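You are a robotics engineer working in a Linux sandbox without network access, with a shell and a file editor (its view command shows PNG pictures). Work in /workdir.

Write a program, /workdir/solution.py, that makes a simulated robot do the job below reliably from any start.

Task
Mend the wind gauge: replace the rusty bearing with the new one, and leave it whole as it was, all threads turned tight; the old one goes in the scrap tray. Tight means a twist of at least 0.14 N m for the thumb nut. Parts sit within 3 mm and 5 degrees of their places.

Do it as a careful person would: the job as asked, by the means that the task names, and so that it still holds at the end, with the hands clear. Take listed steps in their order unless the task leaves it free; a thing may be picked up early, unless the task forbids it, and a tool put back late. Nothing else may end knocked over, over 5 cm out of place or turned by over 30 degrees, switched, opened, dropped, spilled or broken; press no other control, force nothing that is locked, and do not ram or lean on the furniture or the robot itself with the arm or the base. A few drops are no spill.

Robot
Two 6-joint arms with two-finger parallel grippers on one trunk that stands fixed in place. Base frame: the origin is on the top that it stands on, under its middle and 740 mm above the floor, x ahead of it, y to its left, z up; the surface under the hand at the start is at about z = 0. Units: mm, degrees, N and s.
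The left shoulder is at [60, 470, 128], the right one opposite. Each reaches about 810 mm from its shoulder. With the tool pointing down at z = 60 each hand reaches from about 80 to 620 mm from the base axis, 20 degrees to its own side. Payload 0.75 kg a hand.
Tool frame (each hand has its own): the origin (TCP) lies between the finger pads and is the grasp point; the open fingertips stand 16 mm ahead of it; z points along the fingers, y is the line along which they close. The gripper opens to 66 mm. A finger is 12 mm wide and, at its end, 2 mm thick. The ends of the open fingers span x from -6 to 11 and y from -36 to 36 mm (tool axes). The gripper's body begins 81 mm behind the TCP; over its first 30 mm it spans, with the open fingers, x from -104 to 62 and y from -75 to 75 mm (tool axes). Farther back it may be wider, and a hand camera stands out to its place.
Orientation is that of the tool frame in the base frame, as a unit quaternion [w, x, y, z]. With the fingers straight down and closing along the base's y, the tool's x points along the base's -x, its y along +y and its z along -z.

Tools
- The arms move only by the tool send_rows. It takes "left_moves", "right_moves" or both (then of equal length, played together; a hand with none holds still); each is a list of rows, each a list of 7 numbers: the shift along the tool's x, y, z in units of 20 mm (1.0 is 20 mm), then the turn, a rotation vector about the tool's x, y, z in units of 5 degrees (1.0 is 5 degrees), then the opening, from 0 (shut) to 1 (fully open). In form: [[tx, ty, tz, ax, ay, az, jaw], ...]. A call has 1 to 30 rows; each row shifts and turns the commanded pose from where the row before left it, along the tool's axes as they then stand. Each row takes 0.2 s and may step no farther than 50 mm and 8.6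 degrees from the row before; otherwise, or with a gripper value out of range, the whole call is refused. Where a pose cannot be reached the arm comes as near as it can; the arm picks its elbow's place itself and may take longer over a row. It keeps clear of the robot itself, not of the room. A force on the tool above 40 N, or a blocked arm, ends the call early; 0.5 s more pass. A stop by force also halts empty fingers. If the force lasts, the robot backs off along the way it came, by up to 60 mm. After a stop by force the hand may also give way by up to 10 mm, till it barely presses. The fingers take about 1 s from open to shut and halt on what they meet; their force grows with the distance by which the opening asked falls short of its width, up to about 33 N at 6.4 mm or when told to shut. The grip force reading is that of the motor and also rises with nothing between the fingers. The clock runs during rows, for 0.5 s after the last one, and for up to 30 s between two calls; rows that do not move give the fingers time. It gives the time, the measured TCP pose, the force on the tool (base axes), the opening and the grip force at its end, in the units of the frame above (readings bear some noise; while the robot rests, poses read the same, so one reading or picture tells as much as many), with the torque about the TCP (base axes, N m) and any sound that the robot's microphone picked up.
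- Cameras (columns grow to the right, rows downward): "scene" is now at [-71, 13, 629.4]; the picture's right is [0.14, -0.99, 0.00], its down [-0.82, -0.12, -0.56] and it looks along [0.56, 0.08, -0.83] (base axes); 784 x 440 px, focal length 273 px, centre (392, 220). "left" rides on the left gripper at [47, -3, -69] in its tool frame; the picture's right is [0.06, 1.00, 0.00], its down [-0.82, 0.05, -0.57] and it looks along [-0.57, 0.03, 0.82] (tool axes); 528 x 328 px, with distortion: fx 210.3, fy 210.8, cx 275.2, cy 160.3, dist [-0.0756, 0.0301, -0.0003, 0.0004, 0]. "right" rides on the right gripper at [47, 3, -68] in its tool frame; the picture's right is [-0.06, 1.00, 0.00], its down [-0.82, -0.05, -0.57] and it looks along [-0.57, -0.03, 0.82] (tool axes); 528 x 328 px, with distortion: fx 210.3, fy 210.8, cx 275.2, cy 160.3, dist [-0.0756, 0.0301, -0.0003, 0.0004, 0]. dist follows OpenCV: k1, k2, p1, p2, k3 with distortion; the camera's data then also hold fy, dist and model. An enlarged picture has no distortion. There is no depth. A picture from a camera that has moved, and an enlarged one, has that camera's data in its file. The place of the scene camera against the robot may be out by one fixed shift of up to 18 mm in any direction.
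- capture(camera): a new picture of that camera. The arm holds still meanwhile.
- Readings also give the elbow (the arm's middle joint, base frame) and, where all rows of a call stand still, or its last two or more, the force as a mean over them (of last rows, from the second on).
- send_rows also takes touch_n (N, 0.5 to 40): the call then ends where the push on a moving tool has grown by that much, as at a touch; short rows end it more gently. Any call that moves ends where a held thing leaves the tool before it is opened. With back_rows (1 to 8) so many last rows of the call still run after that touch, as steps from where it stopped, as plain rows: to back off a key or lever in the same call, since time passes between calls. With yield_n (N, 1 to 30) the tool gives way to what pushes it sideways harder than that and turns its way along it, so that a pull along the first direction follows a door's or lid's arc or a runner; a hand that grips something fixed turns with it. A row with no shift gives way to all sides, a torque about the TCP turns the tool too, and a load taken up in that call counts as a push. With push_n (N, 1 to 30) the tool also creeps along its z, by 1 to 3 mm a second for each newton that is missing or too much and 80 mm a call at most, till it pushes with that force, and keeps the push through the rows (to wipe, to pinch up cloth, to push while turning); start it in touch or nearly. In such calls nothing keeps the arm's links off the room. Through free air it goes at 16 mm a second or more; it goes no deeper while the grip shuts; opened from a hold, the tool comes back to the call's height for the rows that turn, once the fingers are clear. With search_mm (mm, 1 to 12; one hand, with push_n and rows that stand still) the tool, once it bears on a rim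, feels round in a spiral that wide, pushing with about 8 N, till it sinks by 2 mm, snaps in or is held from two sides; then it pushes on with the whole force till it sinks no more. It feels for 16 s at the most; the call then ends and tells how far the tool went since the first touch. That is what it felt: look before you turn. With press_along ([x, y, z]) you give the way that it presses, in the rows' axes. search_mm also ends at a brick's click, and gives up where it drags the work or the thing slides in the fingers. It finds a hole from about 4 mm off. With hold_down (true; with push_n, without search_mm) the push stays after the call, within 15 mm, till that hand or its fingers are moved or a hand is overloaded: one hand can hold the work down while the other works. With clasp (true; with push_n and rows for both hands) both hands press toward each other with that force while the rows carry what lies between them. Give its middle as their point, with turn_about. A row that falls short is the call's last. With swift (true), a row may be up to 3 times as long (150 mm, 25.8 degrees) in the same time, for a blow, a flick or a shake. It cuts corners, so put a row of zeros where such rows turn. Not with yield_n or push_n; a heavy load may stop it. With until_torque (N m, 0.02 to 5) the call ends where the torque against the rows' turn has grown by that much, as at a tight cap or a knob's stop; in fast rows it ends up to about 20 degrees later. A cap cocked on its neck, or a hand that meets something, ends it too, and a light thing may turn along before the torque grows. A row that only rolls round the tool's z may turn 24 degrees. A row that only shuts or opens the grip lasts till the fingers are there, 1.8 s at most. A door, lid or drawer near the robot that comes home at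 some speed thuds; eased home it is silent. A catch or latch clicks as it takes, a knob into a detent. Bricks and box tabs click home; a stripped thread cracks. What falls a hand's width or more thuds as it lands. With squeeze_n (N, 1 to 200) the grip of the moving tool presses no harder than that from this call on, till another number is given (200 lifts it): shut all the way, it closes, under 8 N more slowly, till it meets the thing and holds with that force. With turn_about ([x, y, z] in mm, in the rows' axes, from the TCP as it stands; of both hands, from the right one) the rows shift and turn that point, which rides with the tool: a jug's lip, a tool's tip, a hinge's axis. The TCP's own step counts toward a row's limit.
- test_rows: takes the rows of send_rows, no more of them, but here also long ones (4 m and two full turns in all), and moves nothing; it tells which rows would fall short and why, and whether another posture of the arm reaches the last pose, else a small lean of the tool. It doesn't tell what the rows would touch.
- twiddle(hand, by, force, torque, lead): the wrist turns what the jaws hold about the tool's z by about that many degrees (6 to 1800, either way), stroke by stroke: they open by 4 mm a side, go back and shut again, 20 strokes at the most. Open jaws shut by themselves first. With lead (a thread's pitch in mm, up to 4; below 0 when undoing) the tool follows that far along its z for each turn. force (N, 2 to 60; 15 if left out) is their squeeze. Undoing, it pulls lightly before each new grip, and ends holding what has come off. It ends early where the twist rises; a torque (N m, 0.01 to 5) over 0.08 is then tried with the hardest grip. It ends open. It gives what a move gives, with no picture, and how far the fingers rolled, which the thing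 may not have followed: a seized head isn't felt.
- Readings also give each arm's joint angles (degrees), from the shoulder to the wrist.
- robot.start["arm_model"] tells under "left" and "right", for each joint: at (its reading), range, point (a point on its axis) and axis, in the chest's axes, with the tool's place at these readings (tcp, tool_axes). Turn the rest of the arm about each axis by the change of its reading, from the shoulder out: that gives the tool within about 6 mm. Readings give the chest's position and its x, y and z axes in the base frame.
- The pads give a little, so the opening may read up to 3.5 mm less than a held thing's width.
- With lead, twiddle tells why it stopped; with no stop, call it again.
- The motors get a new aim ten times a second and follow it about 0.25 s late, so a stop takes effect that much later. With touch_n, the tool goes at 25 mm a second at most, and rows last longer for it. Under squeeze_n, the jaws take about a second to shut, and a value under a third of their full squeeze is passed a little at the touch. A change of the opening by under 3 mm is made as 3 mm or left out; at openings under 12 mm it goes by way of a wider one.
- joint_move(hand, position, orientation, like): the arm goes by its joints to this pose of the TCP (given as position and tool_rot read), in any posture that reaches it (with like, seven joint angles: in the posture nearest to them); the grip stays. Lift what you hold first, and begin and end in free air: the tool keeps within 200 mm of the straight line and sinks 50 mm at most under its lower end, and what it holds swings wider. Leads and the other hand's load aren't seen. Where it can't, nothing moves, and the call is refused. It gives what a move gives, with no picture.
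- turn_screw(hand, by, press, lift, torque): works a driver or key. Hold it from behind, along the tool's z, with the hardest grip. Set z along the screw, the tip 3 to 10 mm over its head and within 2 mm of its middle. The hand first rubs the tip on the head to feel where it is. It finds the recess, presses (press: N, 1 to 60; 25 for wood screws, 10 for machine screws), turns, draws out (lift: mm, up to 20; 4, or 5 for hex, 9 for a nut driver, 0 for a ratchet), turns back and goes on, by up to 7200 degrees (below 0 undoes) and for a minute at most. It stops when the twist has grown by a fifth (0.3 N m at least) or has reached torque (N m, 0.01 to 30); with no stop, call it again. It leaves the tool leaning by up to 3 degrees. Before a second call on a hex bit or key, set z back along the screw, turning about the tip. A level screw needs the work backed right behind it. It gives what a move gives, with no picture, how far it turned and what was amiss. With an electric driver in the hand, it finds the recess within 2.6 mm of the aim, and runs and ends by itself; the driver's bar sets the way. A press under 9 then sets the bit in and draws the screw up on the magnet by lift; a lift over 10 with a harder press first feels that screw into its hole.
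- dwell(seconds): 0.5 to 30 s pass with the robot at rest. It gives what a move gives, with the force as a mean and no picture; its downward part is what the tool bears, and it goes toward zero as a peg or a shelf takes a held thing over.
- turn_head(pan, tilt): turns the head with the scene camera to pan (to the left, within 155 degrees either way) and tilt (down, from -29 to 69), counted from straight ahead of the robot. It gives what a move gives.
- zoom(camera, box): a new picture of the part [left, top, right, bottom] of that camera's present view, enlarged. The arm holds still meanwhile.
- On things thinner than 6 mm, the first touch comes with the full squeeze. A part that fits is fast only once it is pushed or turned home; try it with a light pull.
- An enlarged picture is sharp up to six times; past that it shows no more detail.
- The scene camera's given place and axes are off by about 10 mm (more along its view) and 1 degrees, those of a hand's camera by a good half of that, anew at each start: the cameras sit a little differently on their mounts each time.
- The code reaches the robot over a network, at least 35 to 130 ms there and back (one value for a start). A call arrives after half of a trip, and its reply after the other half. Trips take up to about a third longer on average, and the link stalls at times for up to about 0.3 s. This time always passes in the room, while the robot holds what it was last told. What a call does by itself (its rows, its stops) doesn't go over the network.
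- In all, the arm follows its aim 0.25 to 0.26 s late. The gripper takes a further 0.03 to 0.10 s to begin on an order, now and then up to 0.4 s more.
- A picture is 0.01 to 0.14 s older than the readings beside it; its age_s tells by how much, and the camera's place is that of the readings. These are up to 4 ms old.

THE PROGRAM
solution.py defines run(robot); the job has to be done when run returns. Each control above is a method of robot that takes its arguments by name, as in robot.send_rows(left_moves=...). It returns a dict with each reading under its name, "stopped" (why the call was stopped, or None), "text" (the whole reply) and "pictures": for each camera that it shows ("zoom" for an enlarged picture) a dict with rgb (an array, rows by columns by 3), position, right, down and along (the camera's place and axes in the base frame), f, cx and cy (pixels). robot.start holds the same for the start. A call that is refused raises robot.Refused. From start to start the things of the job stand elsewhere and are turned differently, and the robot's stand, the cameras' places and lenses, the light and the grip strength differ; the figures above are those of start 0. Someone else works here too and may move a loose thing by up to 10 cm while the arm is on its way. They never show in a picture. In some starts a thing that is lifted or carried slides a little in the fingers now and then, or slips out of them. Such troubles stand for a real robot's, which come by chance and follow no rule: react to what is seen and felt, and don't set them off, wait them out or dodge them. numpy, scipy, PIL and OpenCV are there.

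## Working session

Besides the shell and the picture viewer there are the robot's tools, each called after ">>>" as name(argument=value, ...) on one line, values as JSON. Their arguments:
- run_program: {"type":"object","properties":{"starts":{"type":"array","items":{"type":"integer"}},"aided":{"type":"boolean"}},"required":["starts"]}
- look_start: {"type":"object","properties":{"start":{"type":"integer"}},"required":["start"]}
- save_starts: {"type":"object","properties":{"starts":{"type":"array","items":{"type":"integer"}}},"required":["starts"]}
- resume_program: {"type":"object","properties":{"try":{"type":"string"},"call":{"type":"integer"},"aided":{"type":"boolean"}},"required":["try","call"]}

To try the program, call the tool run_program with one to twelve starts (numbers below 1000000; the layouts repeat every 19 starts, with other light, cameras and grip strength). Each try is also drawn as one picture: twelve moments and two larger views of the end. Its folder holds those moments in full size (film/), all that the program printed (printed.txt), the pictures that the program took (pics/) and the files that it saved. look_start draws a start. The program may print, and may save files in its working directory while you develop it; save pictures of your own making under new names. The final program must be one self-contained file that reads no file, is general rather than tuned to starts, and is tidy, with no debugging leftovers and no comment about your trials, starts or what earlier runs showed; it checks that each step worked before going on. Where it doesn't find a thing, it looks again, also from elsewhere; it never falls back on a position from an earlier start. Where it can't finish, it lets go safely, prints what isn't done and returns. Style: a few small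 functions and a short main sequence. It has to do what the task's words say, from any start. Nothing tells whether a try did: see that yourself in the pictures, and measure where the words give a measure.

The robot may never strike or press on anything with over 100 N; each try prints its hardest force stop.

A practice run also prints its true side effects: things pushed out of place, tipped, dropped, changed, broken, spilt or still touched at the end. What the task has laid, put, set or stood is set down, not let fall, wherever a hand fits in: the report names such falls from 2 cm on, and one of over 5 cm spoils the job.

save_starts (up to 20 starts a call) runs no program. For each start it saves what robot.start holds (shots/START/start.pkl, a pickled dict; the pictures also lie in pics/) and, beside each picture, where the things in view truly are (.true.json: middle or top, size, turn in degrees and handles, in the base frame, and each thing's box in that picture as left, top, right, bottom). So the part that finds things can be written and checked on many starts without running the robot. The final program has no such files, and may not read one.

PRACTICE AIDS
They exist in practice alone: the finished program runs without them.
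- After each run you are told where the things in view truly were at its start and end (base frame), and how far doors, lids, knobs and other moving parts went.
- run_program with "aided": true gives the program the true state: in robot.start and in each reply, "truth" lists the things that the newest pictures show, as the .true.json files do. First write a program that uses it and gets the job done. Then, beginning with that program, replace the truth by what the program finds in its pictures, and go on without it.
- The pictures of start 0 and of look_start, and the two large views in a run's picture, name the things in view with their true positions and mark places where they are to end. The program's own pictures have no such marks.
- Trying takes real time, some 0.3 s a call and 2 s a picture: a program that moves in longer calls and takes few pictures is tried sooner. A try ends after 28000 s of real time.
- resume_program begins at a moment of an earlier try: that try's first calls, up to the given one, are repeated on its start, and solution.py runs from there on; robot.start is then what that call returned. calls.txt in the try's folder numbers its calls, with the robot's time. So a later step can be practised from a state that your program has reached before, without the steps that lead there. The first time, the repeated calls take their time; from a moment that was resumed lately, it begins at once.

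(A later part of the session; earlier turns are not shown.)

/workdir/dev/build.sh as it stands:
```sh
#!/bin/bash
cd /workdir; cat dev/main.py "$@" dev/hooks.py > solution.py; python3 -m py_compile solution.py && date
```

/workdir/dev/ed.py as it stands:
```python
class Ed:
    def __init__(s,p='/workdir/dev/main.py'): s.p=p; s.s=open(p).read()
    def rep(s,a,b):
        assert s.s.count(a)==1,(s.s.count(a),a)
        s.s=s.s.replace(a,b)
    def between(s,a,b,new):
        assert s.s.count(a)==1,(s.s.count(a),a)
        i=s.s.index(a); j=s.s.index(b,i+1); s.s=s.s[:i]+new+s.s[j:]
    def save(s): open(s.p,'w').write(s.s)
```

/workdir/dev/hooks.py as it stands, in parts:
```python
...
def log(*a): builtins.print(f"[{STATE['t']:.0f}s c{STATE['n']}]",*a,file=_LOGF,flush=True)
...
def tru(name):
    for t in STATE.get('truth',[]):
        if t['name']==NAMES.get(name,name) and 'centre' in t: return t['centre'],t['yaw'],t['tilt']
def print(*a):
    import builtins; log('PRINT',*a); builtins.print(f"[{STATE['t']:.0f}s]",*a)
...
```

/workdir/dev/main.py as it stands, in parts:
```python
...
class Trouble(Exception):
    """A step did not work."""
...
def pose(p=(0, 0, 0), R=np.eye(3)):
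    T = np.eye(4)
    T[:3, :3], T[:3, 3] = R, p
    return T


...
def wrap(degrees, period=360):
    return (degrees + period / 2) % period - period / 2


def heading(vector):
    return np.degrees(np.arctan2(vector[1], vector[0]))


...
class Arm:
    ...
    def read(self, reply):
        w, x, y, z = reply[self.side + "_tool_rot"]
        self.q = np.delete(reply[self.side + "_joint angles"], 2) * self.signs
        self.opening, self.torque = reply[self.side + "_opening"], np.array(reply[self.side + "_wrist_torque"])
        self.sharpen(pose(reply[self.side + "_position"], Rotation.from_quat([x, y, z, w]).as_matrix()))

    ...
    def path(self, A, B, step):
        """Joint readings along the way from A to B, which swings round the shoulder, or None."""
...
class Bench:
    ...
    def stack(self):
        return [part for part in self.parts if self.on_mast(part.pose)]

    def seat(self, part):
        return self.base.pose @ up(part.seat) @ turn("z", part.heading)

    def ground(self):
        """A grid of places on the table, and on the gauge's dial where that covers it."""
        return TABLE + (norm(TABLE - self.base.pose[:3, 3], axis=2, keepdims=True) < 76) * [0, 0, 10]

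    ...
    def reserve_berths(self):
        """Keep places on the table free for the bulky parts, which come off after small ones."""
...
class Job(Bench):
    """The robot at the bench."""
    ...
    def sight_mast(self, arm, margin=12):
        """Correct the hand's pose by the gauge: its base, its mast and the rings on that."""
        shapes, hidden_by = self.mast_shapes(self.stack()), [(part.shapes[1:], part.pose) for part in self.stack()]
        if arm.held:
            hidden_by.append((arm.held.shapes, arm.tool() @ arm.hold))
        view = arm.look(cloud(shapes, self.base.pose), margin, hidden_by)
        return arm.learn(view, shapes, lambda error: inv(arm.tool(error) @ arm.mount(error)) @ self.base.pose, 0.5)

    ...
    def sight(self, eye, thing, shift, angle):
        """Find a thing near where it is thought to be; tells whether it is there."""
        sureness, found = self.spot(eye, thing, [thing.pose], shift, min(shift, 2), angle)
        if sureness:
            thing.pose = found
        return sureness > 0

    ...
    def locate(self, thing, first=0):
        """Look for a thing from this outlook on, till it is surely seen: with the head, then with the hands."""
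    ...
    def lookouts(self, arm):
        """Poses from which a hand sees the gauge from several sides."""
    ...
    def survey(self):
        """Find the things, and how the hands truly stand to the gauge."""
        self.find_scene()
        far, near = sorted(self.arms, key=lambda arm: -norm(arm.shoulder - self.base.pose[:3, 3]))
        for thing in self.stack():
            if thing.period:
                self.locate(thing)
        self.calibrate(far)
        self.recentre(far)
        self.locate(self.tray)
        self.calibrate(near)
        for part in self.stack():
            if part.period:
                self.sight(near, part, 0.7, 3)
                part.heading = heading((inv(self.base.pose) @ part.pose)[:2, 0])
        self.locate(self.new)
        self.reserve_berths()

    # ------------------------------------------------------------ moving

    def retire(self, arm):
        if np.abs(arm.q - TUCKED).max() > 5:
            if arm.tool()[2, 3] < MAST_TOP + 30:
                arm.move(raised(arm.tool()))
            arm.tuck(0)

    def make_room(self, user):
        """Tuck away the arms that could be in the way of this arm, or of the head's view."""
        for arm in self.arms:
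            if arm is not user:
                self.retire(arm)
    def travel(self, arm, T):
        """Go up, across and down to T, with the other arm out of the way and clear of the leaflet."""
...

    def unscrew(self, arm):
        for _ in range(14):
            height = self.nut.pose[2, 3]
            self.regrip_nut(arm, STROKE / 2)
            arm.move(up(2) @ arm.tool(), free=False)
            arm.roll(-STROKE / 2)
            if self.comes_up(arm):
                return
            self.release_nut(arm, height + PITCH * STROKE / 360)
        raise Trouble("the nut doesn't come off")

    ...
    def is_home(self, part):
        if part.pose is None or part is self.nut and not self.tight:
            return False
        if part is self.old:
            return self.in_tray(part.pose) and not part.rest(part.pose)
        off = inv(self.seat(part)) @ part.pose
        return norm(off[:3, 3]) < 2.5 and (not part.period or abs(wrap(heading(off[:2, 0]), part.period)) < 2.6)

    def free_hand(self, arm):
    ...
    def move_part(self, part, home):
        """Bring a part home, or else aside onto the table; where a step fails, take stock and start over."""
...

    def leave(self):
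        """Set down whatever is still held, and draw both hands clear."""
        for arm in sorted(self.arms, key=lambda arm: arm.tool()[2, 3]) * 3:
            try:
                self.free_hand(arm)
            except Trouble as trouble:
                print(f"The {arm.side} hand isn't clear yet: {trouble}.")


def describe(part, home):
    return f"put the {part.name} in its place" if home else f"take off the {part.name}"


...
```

```bash
cd /workdir && for s in 6005; do echo "== $s"; grep -E "DROP|FOUND|PRINT|plan|done|STOPPED" runs/031_start$s/log.txt | grep -v roll | sed -E 's/ +/ /g; s/shunned [0-9]+ //; s/PRINT Starting over://' | cut -c1-140 | sed -n 5,70p; done
```

```text
== 6005
[266s c155] plan right tilt 20 [ 351.47 -178.44 0.76] -> [219.22 62.94 166. ] rest 0->0 cpu 0.1
[273s c159]  the hood isn't where it was.
[283s c166] FOUND hood [ 255.08 -149.39 0.96] rest 0 truth ([262.0, -152.0, 8.0], -130.0, 0)
[283s c168] plan right tilt 20 [ 255.08 -149.39 0.96] -> [219.22 62.94 166. ] rest 0->0 cpu 0.1
[314s c181] DROP hood 55 45
[318s c182]  the hood slipped out.
[327s c190] FOUND hood [ 222.86 -180.99 17.41] rest 180 truth ([229.0, -183.0, 8.0], 98.0, 180)
[327s c192] plan right tilt 140 [ 222.86 -180.99 17.41] -> [ 318.58 -261.92 22. ] rest 180->90 cpu 1.6
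[349s c197]  the right hand has come down on something.
[376s c208] FOUND hood [ 221.81 -179.94 15.95] rest 180 truth ([229.0, -183.0, 8.0], 98.0, 180)
[376s c210] plan right tilt 135 [ 221.81 -179.94 15.95] -> [ 471.42 -338.08 22. ] rest 180->90 cpu 2.3
[393s c218] move r [ 58.7 338. 15.5 -58.7 -45. -0. ] miss [ 0.5 -0.86 21.5 ] 1.6deg F [0.7 1.4 1.4] o66.0 STOPPED
[393s c218]  the right arm was stopped.
[446s c235] FOUND hood [ 220.81 -180.04 16.63] rest 180 truth ([229.0, -183.0, 8.0], 98.0, 180)
[446s c237] plan right tilt 135 [ 220.81 -180.04 16.63] -> [ 384.1 -187.1 22. ] rest 180->90 cpu 2.2
[463s c245] move r [ 58.8 337.6 15.2 -58.8 -45. 0. ] miss [ 1.58 1.39 20.69] 2.0deg F [-2.5 -2.4 0.1] o66.0 STOPPED
[463s c245]  the right arm was stopped.
[490s c255] FOUND hood [ 221.02 -179.67 16.09] rest 180 truth ([229.0, -183.0, 8.0], 98.0, 180)
[490s c257] plan right tilt 135 [ 221.02 -179.67 16.09] -> [ 327.71 -272.8 22. ] rest 180->90 cpu 2.1
[565s c292] FOUND hood [ 320.6 -279.47 19.53] rest 90 truth ([321.0, -278.0, 20.0], -110.0, 90)
[565s c294] plan right tilt 50 [ 320.6 -279.47 19.53] -> [ 380. -180. 0.] rest 90->0 cpu 1.7
[633s c324] FOUND hood [ 374.98 -180.77 -0.24] rest 0 truth ([383.0, -183.0, 8.0], -153.0, 0)
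[633s c326] plan right tilt 30 [ 374.98 -180.77 -0.24] -> [219.22 62.94 166. ] rest 0->0 cpu 0.1
[675s c358] done hood [219.27 62.86 165.27] 30.0 truth ([226.0, 60.0, 174.0], -121.0, 0)
[687s c363] plan left tilt 0 [140.78 238.36 0.72] -> [219.22 62.94 184. ] rest 0->0 cpu 0.1
[706s c375] DROP nut 55 17
[708s c376]  the nut slipped out.
[956s c434] FOUND nut [114.06 285.43 13.91] rest 90 truth ([130.0, 276.0, 13.0], 26.0, 90)
[956s c436] plan left tilt 80 [114.06 285.43 13.91] -> [131.92 272.94 13.6 ] rest 90->90 cpu 1.8
[966s c439]  the nut isn't where it was.
[1077s c466] FOUND nut [123.44 275.77 7.41] rest 52.5 truth ([130.0, 276.0, 13.0], 26.0, 90)
[1077s c468] plan left tilt 45 [123.44 275.77 7.41] -> [140. 240. 0.] rest 52.5->0 cpu 0.8
[1086s c471]  the nut isn't where it was.
[1162s c492] FOUND nut [123.61 275.99 7.22] rest 52.5 truth ([130.0, 276.0, 13.0], 26.0, 90)
[1162s c494] plan left tilt 30 [123.61 275.99 7.22] -> [140. 270. 0.] rest 52.5->0 cpu 0.8
[1171s c497]  the nut isn't where it was.
[1353s c541] FOUND nut [113.55 285.17 14.12] rest 90 truth ([130.0, 276.0, 13.0], 26.0, 90)
[1353s c543] plan left tilt 80 [113.55 285.17 14.12] -> [131.92 237.06 13.6 ] rest 90->90 cpu 1.8
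[1363s c546]  the nut isn't where it was.
[1602s c612] FOUND nut [ 201.2 -327.27 14.69] rest 90 truth ([130.0, 276.0, 13.0], 26.0, 90)
[1613s c620] plan right tilt 125 [ 201.2 -327.27 14.69] -> [ 321.49 -261.53 13.6 ] rest 90->90 cpu 14.6
[1634s c623]  the nut isn't where it was.
[1743s c652] FOUND nut [113.96 284.91 13.97] rest 90 truth ([130.0, 276.0, 13.0], 26.0, 90)
[1743s c654] plan left tilt 65 [113.96 284.91 13.97] -> [131.4 270. 13.6] rest 90->90 cpu 1.6
[1753s c657]  the nut isn't where it was.
[2007s c717] FOUND nut [111.71 290.07 14.07] rest 90 truth ([130.0, 276.0, 13.0], 26.0, 90)
[2007s c719] plan left tilt 50 [111.71 290.07 14.07] -> [380. -60. 0.] rest 90->0 cpu 0.5
[2015s c722]  the nut isn't where it was.
[2057s c737] FOUND nut [113.23 285.87 13.8 ] rest 90 truth ([130.0, 276.0, 13.0], 26.0, 90)
[2057s c739] plan left tilt 80 [113.23 285.87 13.8 ] -> [131.4 270. 13.6] rest 90->90 cpu 1.7
[2067s c742]  the nut isn't where it was.
[2318s c801] FOUND nut [540.38 322.92 0.96] rest 0 truth ([130.0, 276.0, 13.0], 26.0, 90)
[2318s c801]  there is no way to move the nut.
[2422s c825] FOUND nut [120.35 284.63 0.28] rest 0 truth ([130.0, 276.0, 13.0], 26.0, 90)
[2422s c827] plan left tilt 0 [120.35 284.63 0.28] -> [219.22 62.94 184. ] rest 0->0 cpu 0.1
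[2431s c830]  the nut isn't where it was.
[2539s c857] FOUND nut [127.26 273.96 13.73] rest 90 truth ([130.0, 276.0, 13.0], 26.0, 90)
[2539s c859] plan left tilt 95 [127.26 273.96 13.73] -> [138.51 261.53 13.6 ] rest 90->90 cpu 2.1
[2819s c938] FOUND nut [134.47 262.98 13.78] rest 90 truth ([146.0, 269.0, 13.0], -10.0, 90)
[2819s c940] plan left tilt 45 [134.47 262.98 13.78] -> [140. 210. 0.] rest 90->0 cpu 0.7
[2872s c968] FOUND nut [135.65 207.99 0.12] rest 0 truth ([145.0, 205.0, 9.0], 128.0, 0)
[2872s c970] plan left tilt 0 [135.65 207.99 0.12] -> [219.22 62.94 184. ] rest 0->0 cpu 0.1
[2904s c984] DROP nut 55 30
[2907s c985]  the nut slipped out.
[2907s c985] PRINT probe gave up the nut can't be moved to its place
```

```bash
cd /workdir && python3 - <<'EOF'
import sys
sys.path.insert(0,'dev')
from ed import Ed
e=Ed()
e.rep('''    def ground(self):
''','''    def misturn(self, part):
        """By how much a part points otherwise than it did, where that shows."""
        return abs(wrap(heading((inv(self.seat(part)) @ part.pose)[:2, 0]), part.period)) if part.period else 0

    def arms_by_distance(self):
        return sorted(self.arms, key=lambda arm: norm(arm.shoulder - self.base.pose[:3, 3]))

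    def ground(self):
''')
e.rep('''        far, near = sorted(self.arms, key=lambda arm: -norm(arm.shoulder - self.base.pose[:3, 3]))
''','''        near, far = self.arms_by_distance()
''')
e.rep('''        self.locate(self.new)
        self.reserve_berths()
''','''        self.locate(self.new)

    def turned_part(self):
        """Look the gauge over, if need be from all sides; gives the lowest part that has been turned, or None."""
        arm, suspects = self.arms_by_distance()[0], [part for part in self.stack() if part.period]
        for T in self.lookouts(arm)[::-1]:
            self.travel(arm, T)
            self.sight_mast(arm)
            suspects = [part for part in suspects if not self.sight(arm, part, 0.7, 4) or self.misturn(part) > 3.8]
            if not suspects:
                return None
        for part in suspects:
            self.locate(part)
        return suspects[0]
''')
e.rep('''    def unscrew(self, arm):
''','''    def unscrew(self, arm):
        self.tight = False
''')
e.rep('''        off = inv(self.seat(part)) @ part.pose
        return norm(off[:3, 3]) < 2.5 and (not part.period or abs(wrap(heading(off[:2, 0]), part.period)) < 2.6)
''','''        return norm((self.seat(part) - part.pose)[:3, 3]) < 2.5 and self.misturn(part) < 2.6
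''')
e.rep('''    def leave(self):
''','''    def steps_for(self, *parts):
        """The steps that strip the mast down to these parts, bring them home and build it up again."""
        above = [part for part in self.parts if part.seat > parts[0].seat]
        return [(part, False) for part in above[::-1]] + [(part, True) for part in [*parts, *above]]

    def work_off(self, steps):
        """Take the steps in turn, and strike each off the list once it is done."""
        self.reserve_berths()
        while steps:
            self.move_part(*steps[0])
            steps.pop(0)

    def leave(self):
''')
s=e.s if hasattr(e,'s') else None
e.save()
src=open('dev/main.py').read()
i=src.index('def describe(part, home):')
src=src[:i]+'''def describe(steps):
    words = [f"put the {part.name} in its place" if home else f"take off the {part.name}" for part, home in steps]
    return ", ".join(words + ["look the gauge over"])


def run(robot):
    job = Job(robot)
    steps = job.steps_for(job.old, job.new)
    try:
        job.survey()
        for _ in range(3):
            job.work_off(steps)
            turned = job.turned_part()
            if turned is None:
                print("The wind gauge is mended.")
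                return
            print(f"The {turned.name} has been turned.")
            steps = job.steps_for(turned)
        raise Trouble("the parts don't keep their headings")
    except (Trouble, robot.Refused) as trouble:
        print(f"Giving up: {trouble}. Not done: {describe(steps)}.")
    finally:
        job.leave()
'''
open('dev/main.py','w').write(src)
EOF
diff dev/main_v6.py dev/main.py | grep -c '^[<>]'; awk 'length>120' dev/main.py | wc -l
cat > dev/p5.py <<'EOF'

# probe: pretend that the rotor / vane were meant to point elsewhere, so that the last look has to find them turned
_sv=Job.survey
def _sv2(J):
    _sv(J); J.tight=True; P={p.name:p for p in J.parts}
    key=(round(J.base.pose[0,3]/50-0.52),round(J.base.pose[1,3]/50-0.2))
    case={(5,3):{'rotor':6},(4,1):{'rotor':-55},(4,3):{'vane':20,'rotor':20},(6,-1):{'rotor':25},(5,2):{'vane':-6},(4,0):{'rotor':-12}}.get(key,{})
    builtins.print('case',case)
    for n,d in case.items(): P[n].heading+=d; P[n].pose=J.seat(P[n])
Job.survey=_sv2
_sf=Job.steps_for
Job.steps_for=lambda J,*p: [] if len(p)==2 else _sf(J,*p)
_mt=Job.misturn
def _mt2(J,p):
    r=_mt(J,p)
    if p.period: log('misturn',p.name,round(r,1),'truth',tru(p.name))
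    return r
Job.misturn=_mt2
EOF
dev/build.sh dev/p5.py; python3 -c "print([(s,s%19) for s in (6099,6100,6105,6108,6103,6115)])"
```

```text
62
0
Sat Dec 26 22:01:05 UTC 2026
[(6099, 0), (6100, 1), (6105, 6), (6108, 9), (6103, 4), (6115, 16)]
```

>>> run_program(starts=[6099,6100,6105,6108,6103,6115], aided=true)

```text
start 6099: the program ran to its end; ended at 612 s after 354 calls; force stops 0; side effects: none; picture: runs/032_start6099/film.png
truly, at the start (base frame, mm): new bearing middle [34.0, 307.0, 7.0], turned 136.0 degrees; wind vane middle [276.0, 166.0, 97.0], turned -90.0 degrees; long spacer middle [276.0, 160.0, 114.0], turned -90.0 degrees; brass bush middle [276.0, 160.0, 136.0], turned -90.0 degrees; cup rotor middle [274.0, 145.0, 162.0], turned -90.0 degrees; rain hood middle [276.0, 160.0, 174.0], turned -90.0 degrees; thumb nut middle [276.0, 160.0, 192.0], turned -90.0 degrees; rusty bearing middle [276.0, 160.0, 67.0], turned -90.0 degrees; scrap tray top [226.0, -170.0, 4.0], turned -90.0 degrees; leaflet middle [520.0, 423.0, 133.0], turned -75.0 degrees; scrap tray middle [226.0, -170.0, 15.0], turned -90.0 degrees
truly, at the end (base frame, mm): new bearing middle [34.0, 307.0, 7.0], turned 136.0 degrees; wind vane middle [276.0, 166.0, 97.0], turned -91.0 degrees; long spacer middle [276.0, 160.0, 114.0], turned -91.0 degrees; brass bush middle [276.0, 160.0, 136.0], turned -93.0 degrees; cup rotor middle [276.0, 144.0, 162.0], turned -84.0 degrees; rain hood middle [276.0, 160.0, 174.0], turned -121.0 degrees; thumb nut middle [276.0, 160.0, 192.0], turned 151.0 degrees; rusty bearing middle [276.0, 160.0, 67.0], turned -91.0 degrees; scrap tray top [226.0, -170.0, 4.0], turned -90.0 degrees; leaflet middle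 [520.0, 423.0, 133.0], turned -75.0 degrees
case {'rotor': 6}
[121s] The rotor has been turned.
[340s] Starting over: the hood isn't where it was.
[601s] The wind gauge is mended.

start 6100: the program ran to its end; ended at 655 s after 408 calls; force stops 0; side effects: none; picture: runs/032_start6100/film.png
truly, at the start (base frame, mm): new bearing middle [261.0, 274.0, 7.0], turned -24.0 degrees; wind vane middle [226.0, 66.0, 97.0], turned -90.0 degrees; long spacer middle [226.0, 60.0, 114.0], turned -90.0 degrees; brass bush middle [226.0, 60.0, 136.0], turned -90.0 degrees; cup rotor middle [224.0, 45.0, 162.0], turned -90.0 degrees; rain hood middle [226.0, 60.0, 174.0], turned -90.0 degrees; thumb nut middle [226.0, 60.0, 192.0], turned -90.0 degrees; rusty bearing middle [226.0, 60.0, 67.0], turned -90.0 degrees; scrap tray top [176.0, -270.0, 4.0], turned -90.0 degrees; leaflet middle [465.0, 438.0, 133.0], turned -95.0 degrees; scrap tray middle [176.0, -270.0, 15.0], turned -90.0 degrees
truly, at the end (base frame, mm): new bearing middle [261.0, 274.0, 7.0], turned -24.0 degrees; wind vane middle [226.0, 66.0, 97.0], turned -90.0 degrees; long spacer middle [226.0, 60.0, 114.0], turned -90.0 degrees; brass bush middle [226.0, 60.0, 136.0], turned -90.0 degrees; cup rotor middle [212.0, 53.0, 162.0], turned -145.0 degrees; rain hood middle [227.0, 60.0, 174.0], turned -131.0 degrees; thumb nut middle [226.0, 60.0, 192.0], turned 146.0 degrees; rusty bearing middle [226.0, 60.0, 67.0], turned -90.0 degrees; scrap tray top [176.0, -270.0, 4.0], turned -90.0 degrees; leaflet middle [465.0, 438.0, 133.0], turned -95.0 degrees; scrap tray middle [176.0, -270.0, 15.0], turned -90.0 degrees
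case {'rotor': -55}
[136s] The rotor has been turned.
[644s] The wind gauge is mended.

start 6105: the program ran to its end; ended at 860 s after 548 calls; force stops 0; side effects: none; picture: runs/032_start6105/film.png
truly, at the start (base frame, mm): new bearing middle [394.0, 121.0, 7.0], turned 10.0 degrees; wind vane middle [226.0, 166.0, 97.0], turned -90.0 degrees; long spacer middle [226.0, 160.0, 114.0], turned -90.0 degrees; brass bush middle [226.0, 160.0, 136.0], turned -90.0 degrees; cup rotor middle [224.0, 145.0, 162.0], turned -90.0 degrees; rain hood middle [226.0, 160.0, 174.0], turned -90.0 degrees; thumb nut middle [226.0, 160.0, 192.0], turned -90.0 degrees; rusty bearing middle [226.0, 160.0, 67.0], turned -90.0 degrees; scrap tray top [176.0, -170.0, 4.0], turned -90.0 degrees; leaflet middle [505.0, 444.0, 133.0], turned -86.0 degrees
truly, at the end (base frame, mm): new bearing middle [394.0, 121.0, 7.0], turned 10.0 degrees; wind vane middle [224.0, 166.0, 97.0], turned -70.0 degrees; long spacer middle [226.0, 160.0, 114.0], turned -72.0 degrees; brass bush middle [226.0, 160.0, 136.0], turned -117.0 degrees; cup rotor middle [229.0, 145.0, 162.0], turned -70.0 degrees; rain hood middle [226.0, 160.0, 174.0], turned -175.0 degrees; thumb nut middle [226.0, 160.0, 192.0], turned 157.0 degrees; rusty bearing middle [226.0, 160.0, 67.0], turned -90.0 degrees; scrap tray top [176.0, -170.0, 4.0], turned -90.0 degrees; leaflet middle [505.0, 444.0, 133.0], turned -86.0 degrees
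case {'vane': 20, 'rotor': 20}
[126s] The vane has been turned.
[849s] The wind gauge is mended.

start 6108: the program ran to its end; ended at 657 s after 390 calls; force stops 0; side effects: none; picture: runs/032_start6108/film.png
truly, at the start (base frame, mm): new bearing middle [142.0, 289.0, 7.0], turned 145.0 degrees; wind vane middle [326.0, -34.0, 97.0], turned -90.0 degrees; long spacer middle [326.0, -40.0, 114.0], turned -90.0 degrees; brass bush middle [326.0, -40.0, 136.0], turned -90.0 degrees; cup rotor middle [324.0, -55.0, 162.0], turned -90.0 degrees; rain hood middle [326.0, -40.0, 174.0], turned -90.0 degrees; thumb nut middle [326.0, -40.0, 192.0], turned -90.0 degrees; rusty bearing middle [326.0, -40.0, 67.0], turned -90.0 degrees; scrap tray top [276.0, -370.0, 4.0], turned -90.0 degrees; leaflet middle [510.0, 403.0, 133.0], turned -81.0 degrees; scrap tray middle [276.0, -370.0, 15.0], turned -90.0 degrees
truly, at the end (base frame, mm): new bearing middle [142.0, 289.0, 7.0], turned 145.0 degrees; wind vane middle [326.0, -34.0, 97.0], turned -90.0 degrees; long spacer middle [326.0, -40.0, 114.0], turned -90.0 degrees; brass bush middle [326.0, -40.0, 136.0], turned -90.0 degrees; cup rotor middle [330.0, -54.0, 162.0], turned -64.0 degrees; rain hood middle [326.0, -40.0, 174.0], turned -61.0 degrees; thumb nut middle [326.0, -40.0, 192.0], turned 138.0 degrees; rusty bearing middle [326.0, -40.0, 67.0], turned -90.0 degrees; scrap tray top [276.0, -370.0, 4.0], turned -90.0 degrees; scrap tray middle [276.0, -370.0, 15.0], turned -90.0 degrees; leaflet middle [510.0, 403.0, 133.0], turned -81.0 degrees
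case {'rotor': 25}
[134s] The rotor has been turned.
[646s] The wind gauge is mended.

start 6103: the program ran to its end; ended at 814 s after 513 calls; force stops 0; side effects: none; picture: runs/032_start6103/film.png
truly, at the start (base frame, mm): new bearing middle [185.0, 314.0, 7.0], turned -170.0 degrees; wind vane middle [276.0, 116.0, 97.0], turned -90.0 degrees; long spacer middle [276.0, 110.0, 114.0], turned -90.0 degrees; brass bush middle [276.0, 110.0, 136.0], turned -90.0 degrees; cup rotor middle [274.0, 95.0, 162.0], turned -90.0 degrees; rain hood middle [276.0, 110.0, 174.0], turned -90.0 degrees; thumb nut middle [276.0, 110.0, 192.0], turned -90.0 degrees; rusty bearing middle [276.0, 110.0, 67.0], turned -90.0 degrees; scrap tray top [226.0, -220.0, 4.0], turned -90.0 degrees; scrap tray middle [226.0, -220.0, 15.0], turned -90.0 degrees; leaflet middle [478.0, 513.0, 133.0], turned -87.0 degrees
truly, at the end (base frame, mm): new bearing middle [185.0, 314.0, 7.0], turned -170.0 degrees; wind vane middle [277.0, 116.0, 97.0], turned -96.0 degrees; long spacer middle [276.0, 110.0, 114.0], turned -75.0 degrees; brass bush middle [276.0, 110.0, 136.0], turned -112.0 degrees; cup rotor middle [274.0, 95.0, 162.0], turned -89.0 degrees; rain hood middle [276.0, 110.0, 174.0], turned -62.0 degrees; thumb nut middle [276.0, 110.0, 192.0], turned 163.0 degrees; rusty bearing middle [276.0, 110.0, 67.0], turned -90.0 degrees; scrap tray top [226.0, -220.0, 4.0], turned -90.0 degrees; leaflet middle [478.0, 513.0, 133.0], turned -87.0 degrees; scrap tray middle [226.0, -220.0, 15.0], turned -90.0 degrees
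case {'vane': -6}
[123s] The vane has been turned.
[803s] The wind gauge is mended.

start 6115: the program ran to its end; ended at 879 s after 516 calls; force stops 0; side effects: none; picture: runs/032_start6115/film.png
truly, at the start (base frame, mm): new bearing middle [129.0, 256.0, 7.0], turned -90.0 degrees; wind vane middle [226.0, 16.0, 97.0], turned -90.0 degrees; long spacer middle [226.0, 10.0, 114.0], turned -90.0 degrees; brass bush middle [226.0, 10.0, 136.0], turned -90.0 degrees; cup rotor middle [224.0, -5.0, 162.0], turned -90.0 degrees; rain hood middle [226.0, 10.0, 174.0], turned -90.0 degrees; thumb nut middle [226.0, 10.0, 192.0], turned -90.0 degrees; rusty bearing middle [226.0, 10.0, 67.0], turned -90.0 degrees; scrap tray top [176.0, -320.0, 4.0], turned -90.0 degrees; scrap tray middle [176.0, -320.0, 15.0], turned -90.0 degrees; leaflet middle [440.0, 367.0, 133.0], turned -94.0 degrees
truly, at the end (base frame, mm): new bearing middle [129.0, 256.0, 7.0], turned -90.0 degrees; wind vane middle [226.0, 16.0, 97.0], turned -90.0 degrees; long spacer middle [226.0, 10.0, 114.0], turned -90.0 degrees; brass bush middle [226.0, 10.0, 136.0], turned -90.0 degrees; cup rotor middle [221.0, -4.0, 162.0], turned -101.0 degrees; rain hood middle [226.0, 10.0, 174.0], turned -77.0 degrees; thumb nut middle [226.0, 10.0, 192.0], turned 38.0 degrees; rusty bearing middle [226.0, 10.0, 67.0], turned -90.0 degrees; scrap tray top [176.0, -320.0, 4.0], turned -90.0 degrees; leaflet middle [440.0, 367.0, 133.0], turned -94.0 degrees; scrap tray middle [176.0, -320.0, 15.0], turned -90.0 degrees
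case {'rotor': -12}
[138s] The rotor has been turned.
[499s] Starting over: the hood doesn't go down.
[610s] Starting over: the nut isn't where it was.
[868s] The wind gauge is mended.
```

```bash
cd /workdir && cp dev/main.py solution.py; for s in 6099 6100 6105 6108 6103 6115; do echo -n "$s: "; grep misturn runs/032_start$s/log.txt | sed -E 's/.*misturn (.)[a-z]* ([0-9.]+) truth.*\], (-?[0-9]+).*/\1\2(\3)/' | tr '\n' ' '; echo; done; n=$(grep -n "doesn't go down" runs/032_start6115/log.txt | cut -d: -f1); sed -n "$((n-22)),$((n+16))p" runs/032_start6115/log.txt | sed -E 's/ +/ /g' | cut -c1-150
```

```text
6099: v0.1(-90) r5.9(-90) r6.0(-90) r5.9(-90) r6.0(-90) r6.7(-90) r0.1(-84) v0.5(-91) r0.2(-84) 
6100: v0.1(-90) r55.6(-90) r0.1(-145) v0.3(-90) r0.2(-145) 
6105: v12.0(-90) r19.9(-90) v19.7(-90) r20.0(-90) v19.4(-90) r19.9(-90) v19.7(-90) r19.8(-90) v20.5(-90) v0.0(-70) r0.1(-70) v0.2(-70) r0.2(-70) 
6108: v0.1(-90) r25.1(-90) r25.0(-90) r24.3(-90) r3.5(-62) r0.8(-64) v0.0(-90) r0.7(-64) 
6103: v6.0(-90) r0.0(-90) v6.3(-90) v6.6(-90) v6.3(-90) v6.7(-90) v0.2(-96) r0.6(-89) v0.2(-96) r0.9(-89) 
6115: v0.7(-90) r11.5(-90) r11.5(-90) r11.6(-90) r11.5(-90) r11.1(-90) r0.7(-101) v0.7(-90) r0.8(-101) 
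[477s c276] move r [ 71. 505.6 224.6 18.4 9.9 -0.1] miss [-1.53 -0.53 -4.99] 0.9deg F [ -4.7 -14.6 -6.5] o40.2 
[478s c277] move r [ 71. 505.6 224.6 18.4 9.9 -0.1] miss [-0.04 0.94 -2.18] 0.3deg F [-2.4 -4. -6. ] o40.2 
[479s c278] move r [ 71. 505.6 224.6 18.4 9.9 -0.1] miss [-0.21 -0.17 -4.48] 0.3deg F [ 5.9 17.2 5.6] o40.2 
[480s c279] move r [ 71. 505.6 224.6 18.4 9.9 -0.1] miss [ 0.7 -0.19 2.17] 0.2deg F [-0.7 0.8 -3.7] o40.2 
[482s c280] move r [ 71. 505.6 224.6 18.4 9.9 -0.1] miss [-1.21 -0.16 -3.5 ] 0.4deg F [2.1 6.7 5.7] o40.2 
[483s c281] move r [ 71. 505.6 224.6 18.4 9.9 -0.1] miss [-1.04 -0.86 0.51] 0.4deg F [ -6.7 -13.5 -7.4] o40.2 
[483s c282] fit75 yellow q=0.89 c=0.83 d=[ 0.02 0.03 -0.01 0.02 -0.01 0. ] |z|=0.0
[483s c282] hold True [ 0.57 1.27 0.75 0.17 -0.03 0.69] o 40.2 truth ([225.0, 10.0, 218.0], -63.0, 0)
[484s c283] move r [ 71. 505.6 218.6 18.4 9.8 -0.1] miss [ 1.03 0.69 -1.14] 0.2deg F [ 6.4 16.5 5.6] o40.2 
[485s c284] move r [ 71. 505.6 218.6 18.4 9.8 -0.1] miss [ 1.52 -0.6 -1.37] 0.4deg F [ 5.1 15.4 4.5] o40.2 
[486s c285] move r [ 71. 505.6 218.6 18.4 9.8 -0.1] miss [-0.11 0.14 1.85] 0.3deg F [ 2.6 10.3 0.6] o40.2 
[487s c286] move r [ 71. 505.6 218.6 18.4 9.8 -0.1] miss [ 0.22 -0.82 -0.24] 0.2deg F [ 5. 14.6 5.9] o40.2 
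[488s c287] move r [ 71. 505.6 218.6 18.4 9.8 -0.1] miss [ 0.62 -0.91 0.24] 0.2deg F [ -4.6 -13.3 -6.7] o40.2 
[489s c288] move r [ 71. 505.6 218.6 18.4 9.8 -0.1] miss [ 0.52 -0.83 0.64] 0.3deg F [ -4.7 -12.4 -6. ] o40.2 
[491s c289] move r [ 71. 505.6 206.6 18.4 9.8 -0.1] miss [1.22 1.04 3.61] 0.6deg F [ 5.1 13.3 6.8] o40.2 
[492s c290] move r [ 70.8 506. 206.6 18.5 9.8 -0.1] miss [-0.08 0.96 3.31] 0.5deg F [-1.5 -3.6 4.6] o40.2 
[494s c291] move r [ 71. 505.6 194.6 18.4 9.8 -0.1] miss [ 1.15 0.45 14.93] 1.8deg F [ 2.1 9. 11.1] o40.2 
[495s c292] move r [ 70.8 506. 194.6 18.5 9.8 -0.1] miss [-0.56 0.78 3.67] 0.1deg F [-2.9 -5.5 6.2] o40.2 
[496s c293] move r [ 71. 506.8 194.6 18.4 9.8 -0.1] miss [-0.01 -0.43 2.84] 0.1deg F [-4.9 -9.1 3.7] o40.2 
[497s c294] move r [ 71. 505.6 188.6 18.4 9.8 -0.1] miss [0.27 0.38 8.68] 0.9deg F [ 3.2 10.9 9.5] o40.2 
[497s c294] > lower right 
[499s c295] move r [ 71. 505.6 182.1 18.4 9.8 -0.1] miss [ 0.36 0.36 15.01] 1.1deg F [ 0.5 -2.1 17.5] o39.9 
[499s c295] PRINT Starting over: the hood doesn't go down.
[499s c295] > recover hood 
[499s c295] > free_hand right
[501s c297] move r [ 70.9 506. 204.9 18.4 10.9 -0.4] miss [ 0.24 0.8 -3.58] 1.2deg F [ -4.8 -13.8 -7.3] o39.9 
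[501s c297] > lift right
[502s c298] move r [ 70.9 506.8 230. 18.5 9.7 -0.1] miss [-0.27 1.26 1.84] 0.3deg F [ -5.5 -16. -7.2] o39.9 
[502s c299] fit76 yellow q=0.87 c=0.87 d=[-0.54 -0.73 -0.04 -5.07 4.58 -0.01] |z|=2.2
[502s c299] hold True [ 0.03 0.54 0.71 -4.92 4.52 0.69] o 39.9 truth ([227.0, 13.0, 224.0], -66.0, 6)
[502s c300] > set_down right 
[502s c300] > hover right 
[509s c302] move r [ 17.4 363.5 230. 2.2 16.5 -1.5] miss [ 0.46 1.22 -0.61] 0.3deg F [7.7 3.4 4.4] o39.9 
[511s c303] move r [ 17.4 363.5 48.4 2.2 16.5 -1.5] miss [ 0.51 -0.71 2.41] 0.6deg F [2.5 0.2 4.9] o39.9 
[511s c304] fit77 yellow q=0.83 c=0.87 d=[-0.12 -0.14 0.08 0.01 0.36 -0. ] |z|=0.4
[511s c304] hold True [-0.08 0.41 0.81 -4.91 4.88 0.67] o 39.9 truth ([408.0, -360.0, 41.0], -136.0, 1)
[513s c305] move r [ 17.4 363.7 28.3 2.3 16.7 -1.8] miss [-0.03 1.57 -0.47] 0.2deg F [-0.5 -0.9 1.8] o39.9 
[513s c305] > lower right 
[514s c306] move r [ 17.4 363.7 15.8 2.3 16.7 -1.8] miss [2.15 0.98 2.4 ] 0.4deg F [2. 0.9 7.9] o39.9 
```

```bash
cd /workdir && cp dev/main.py dev/main_v7.py && cmp dev/main.py solution.py && python3 -m pyflakes solution.py 2>&1 | head -5; tail -42 solution.py; python3 -c "print([s%19 for s in range(7011,7035)])"
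```

```text
python3.13: No module named pyflakes
        above = [part for part in self.parts if part.seat > parts[0].seat]
        return [(part, False) for part in above[::-1]] + [(part, True) for part in [*parts, *above]]

    def work_off(self, steps):
        """Take the steps in turn, and strike each off the list once it is done."""
        self.reserve_berths()
        while steps:
            self.move_part(*steps[0])
            steps.pop(0)

    def leave(self):
        """Set down whatever is still held, and draw both hands clear."""
        for arm in sorted(self.arms, key=lambda arm: arm.tool()[2, 3]) * 3:
            try:
                self.free_hand(arm)
            except Trouble as trouble:
                print(f"The {arm.side} hand isn't clear yet: {trouble}.")


def describe(steps):
    words = [f"put the {part.name} in its place" if home else f"take off the {part.name}" for part, home in steps]
    return ", ".join(words + ["look the gauge over"])


def run(robot):
    job = Job(robot)
    steps = job.steps_for(job.old, job.new)
    try:
        job.survey()
        for _ in range(3):
            job.work_off(steps)
            turned = job.turned_part()
            if turned is None:
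                print("The wind gauge is mended.")
                return
            print(f"The {turned.name} has been turned.")
            steps = job.steps_for(turned)
        raise Trouble("the parts don't keep their headings")
    except (Trouble, robot.Refused) as trouble:
        print(f"Giving up: {trouble}. Not done: {describe(steps)}.")
    finally:
        job.leave()
[0, 1, 2, 3, 4, 5, 6, 7, 8, 9, 10, 11, 12, 13, 14, 15, 16, 17, 18, 0, 1, 2, 3, 4]
```

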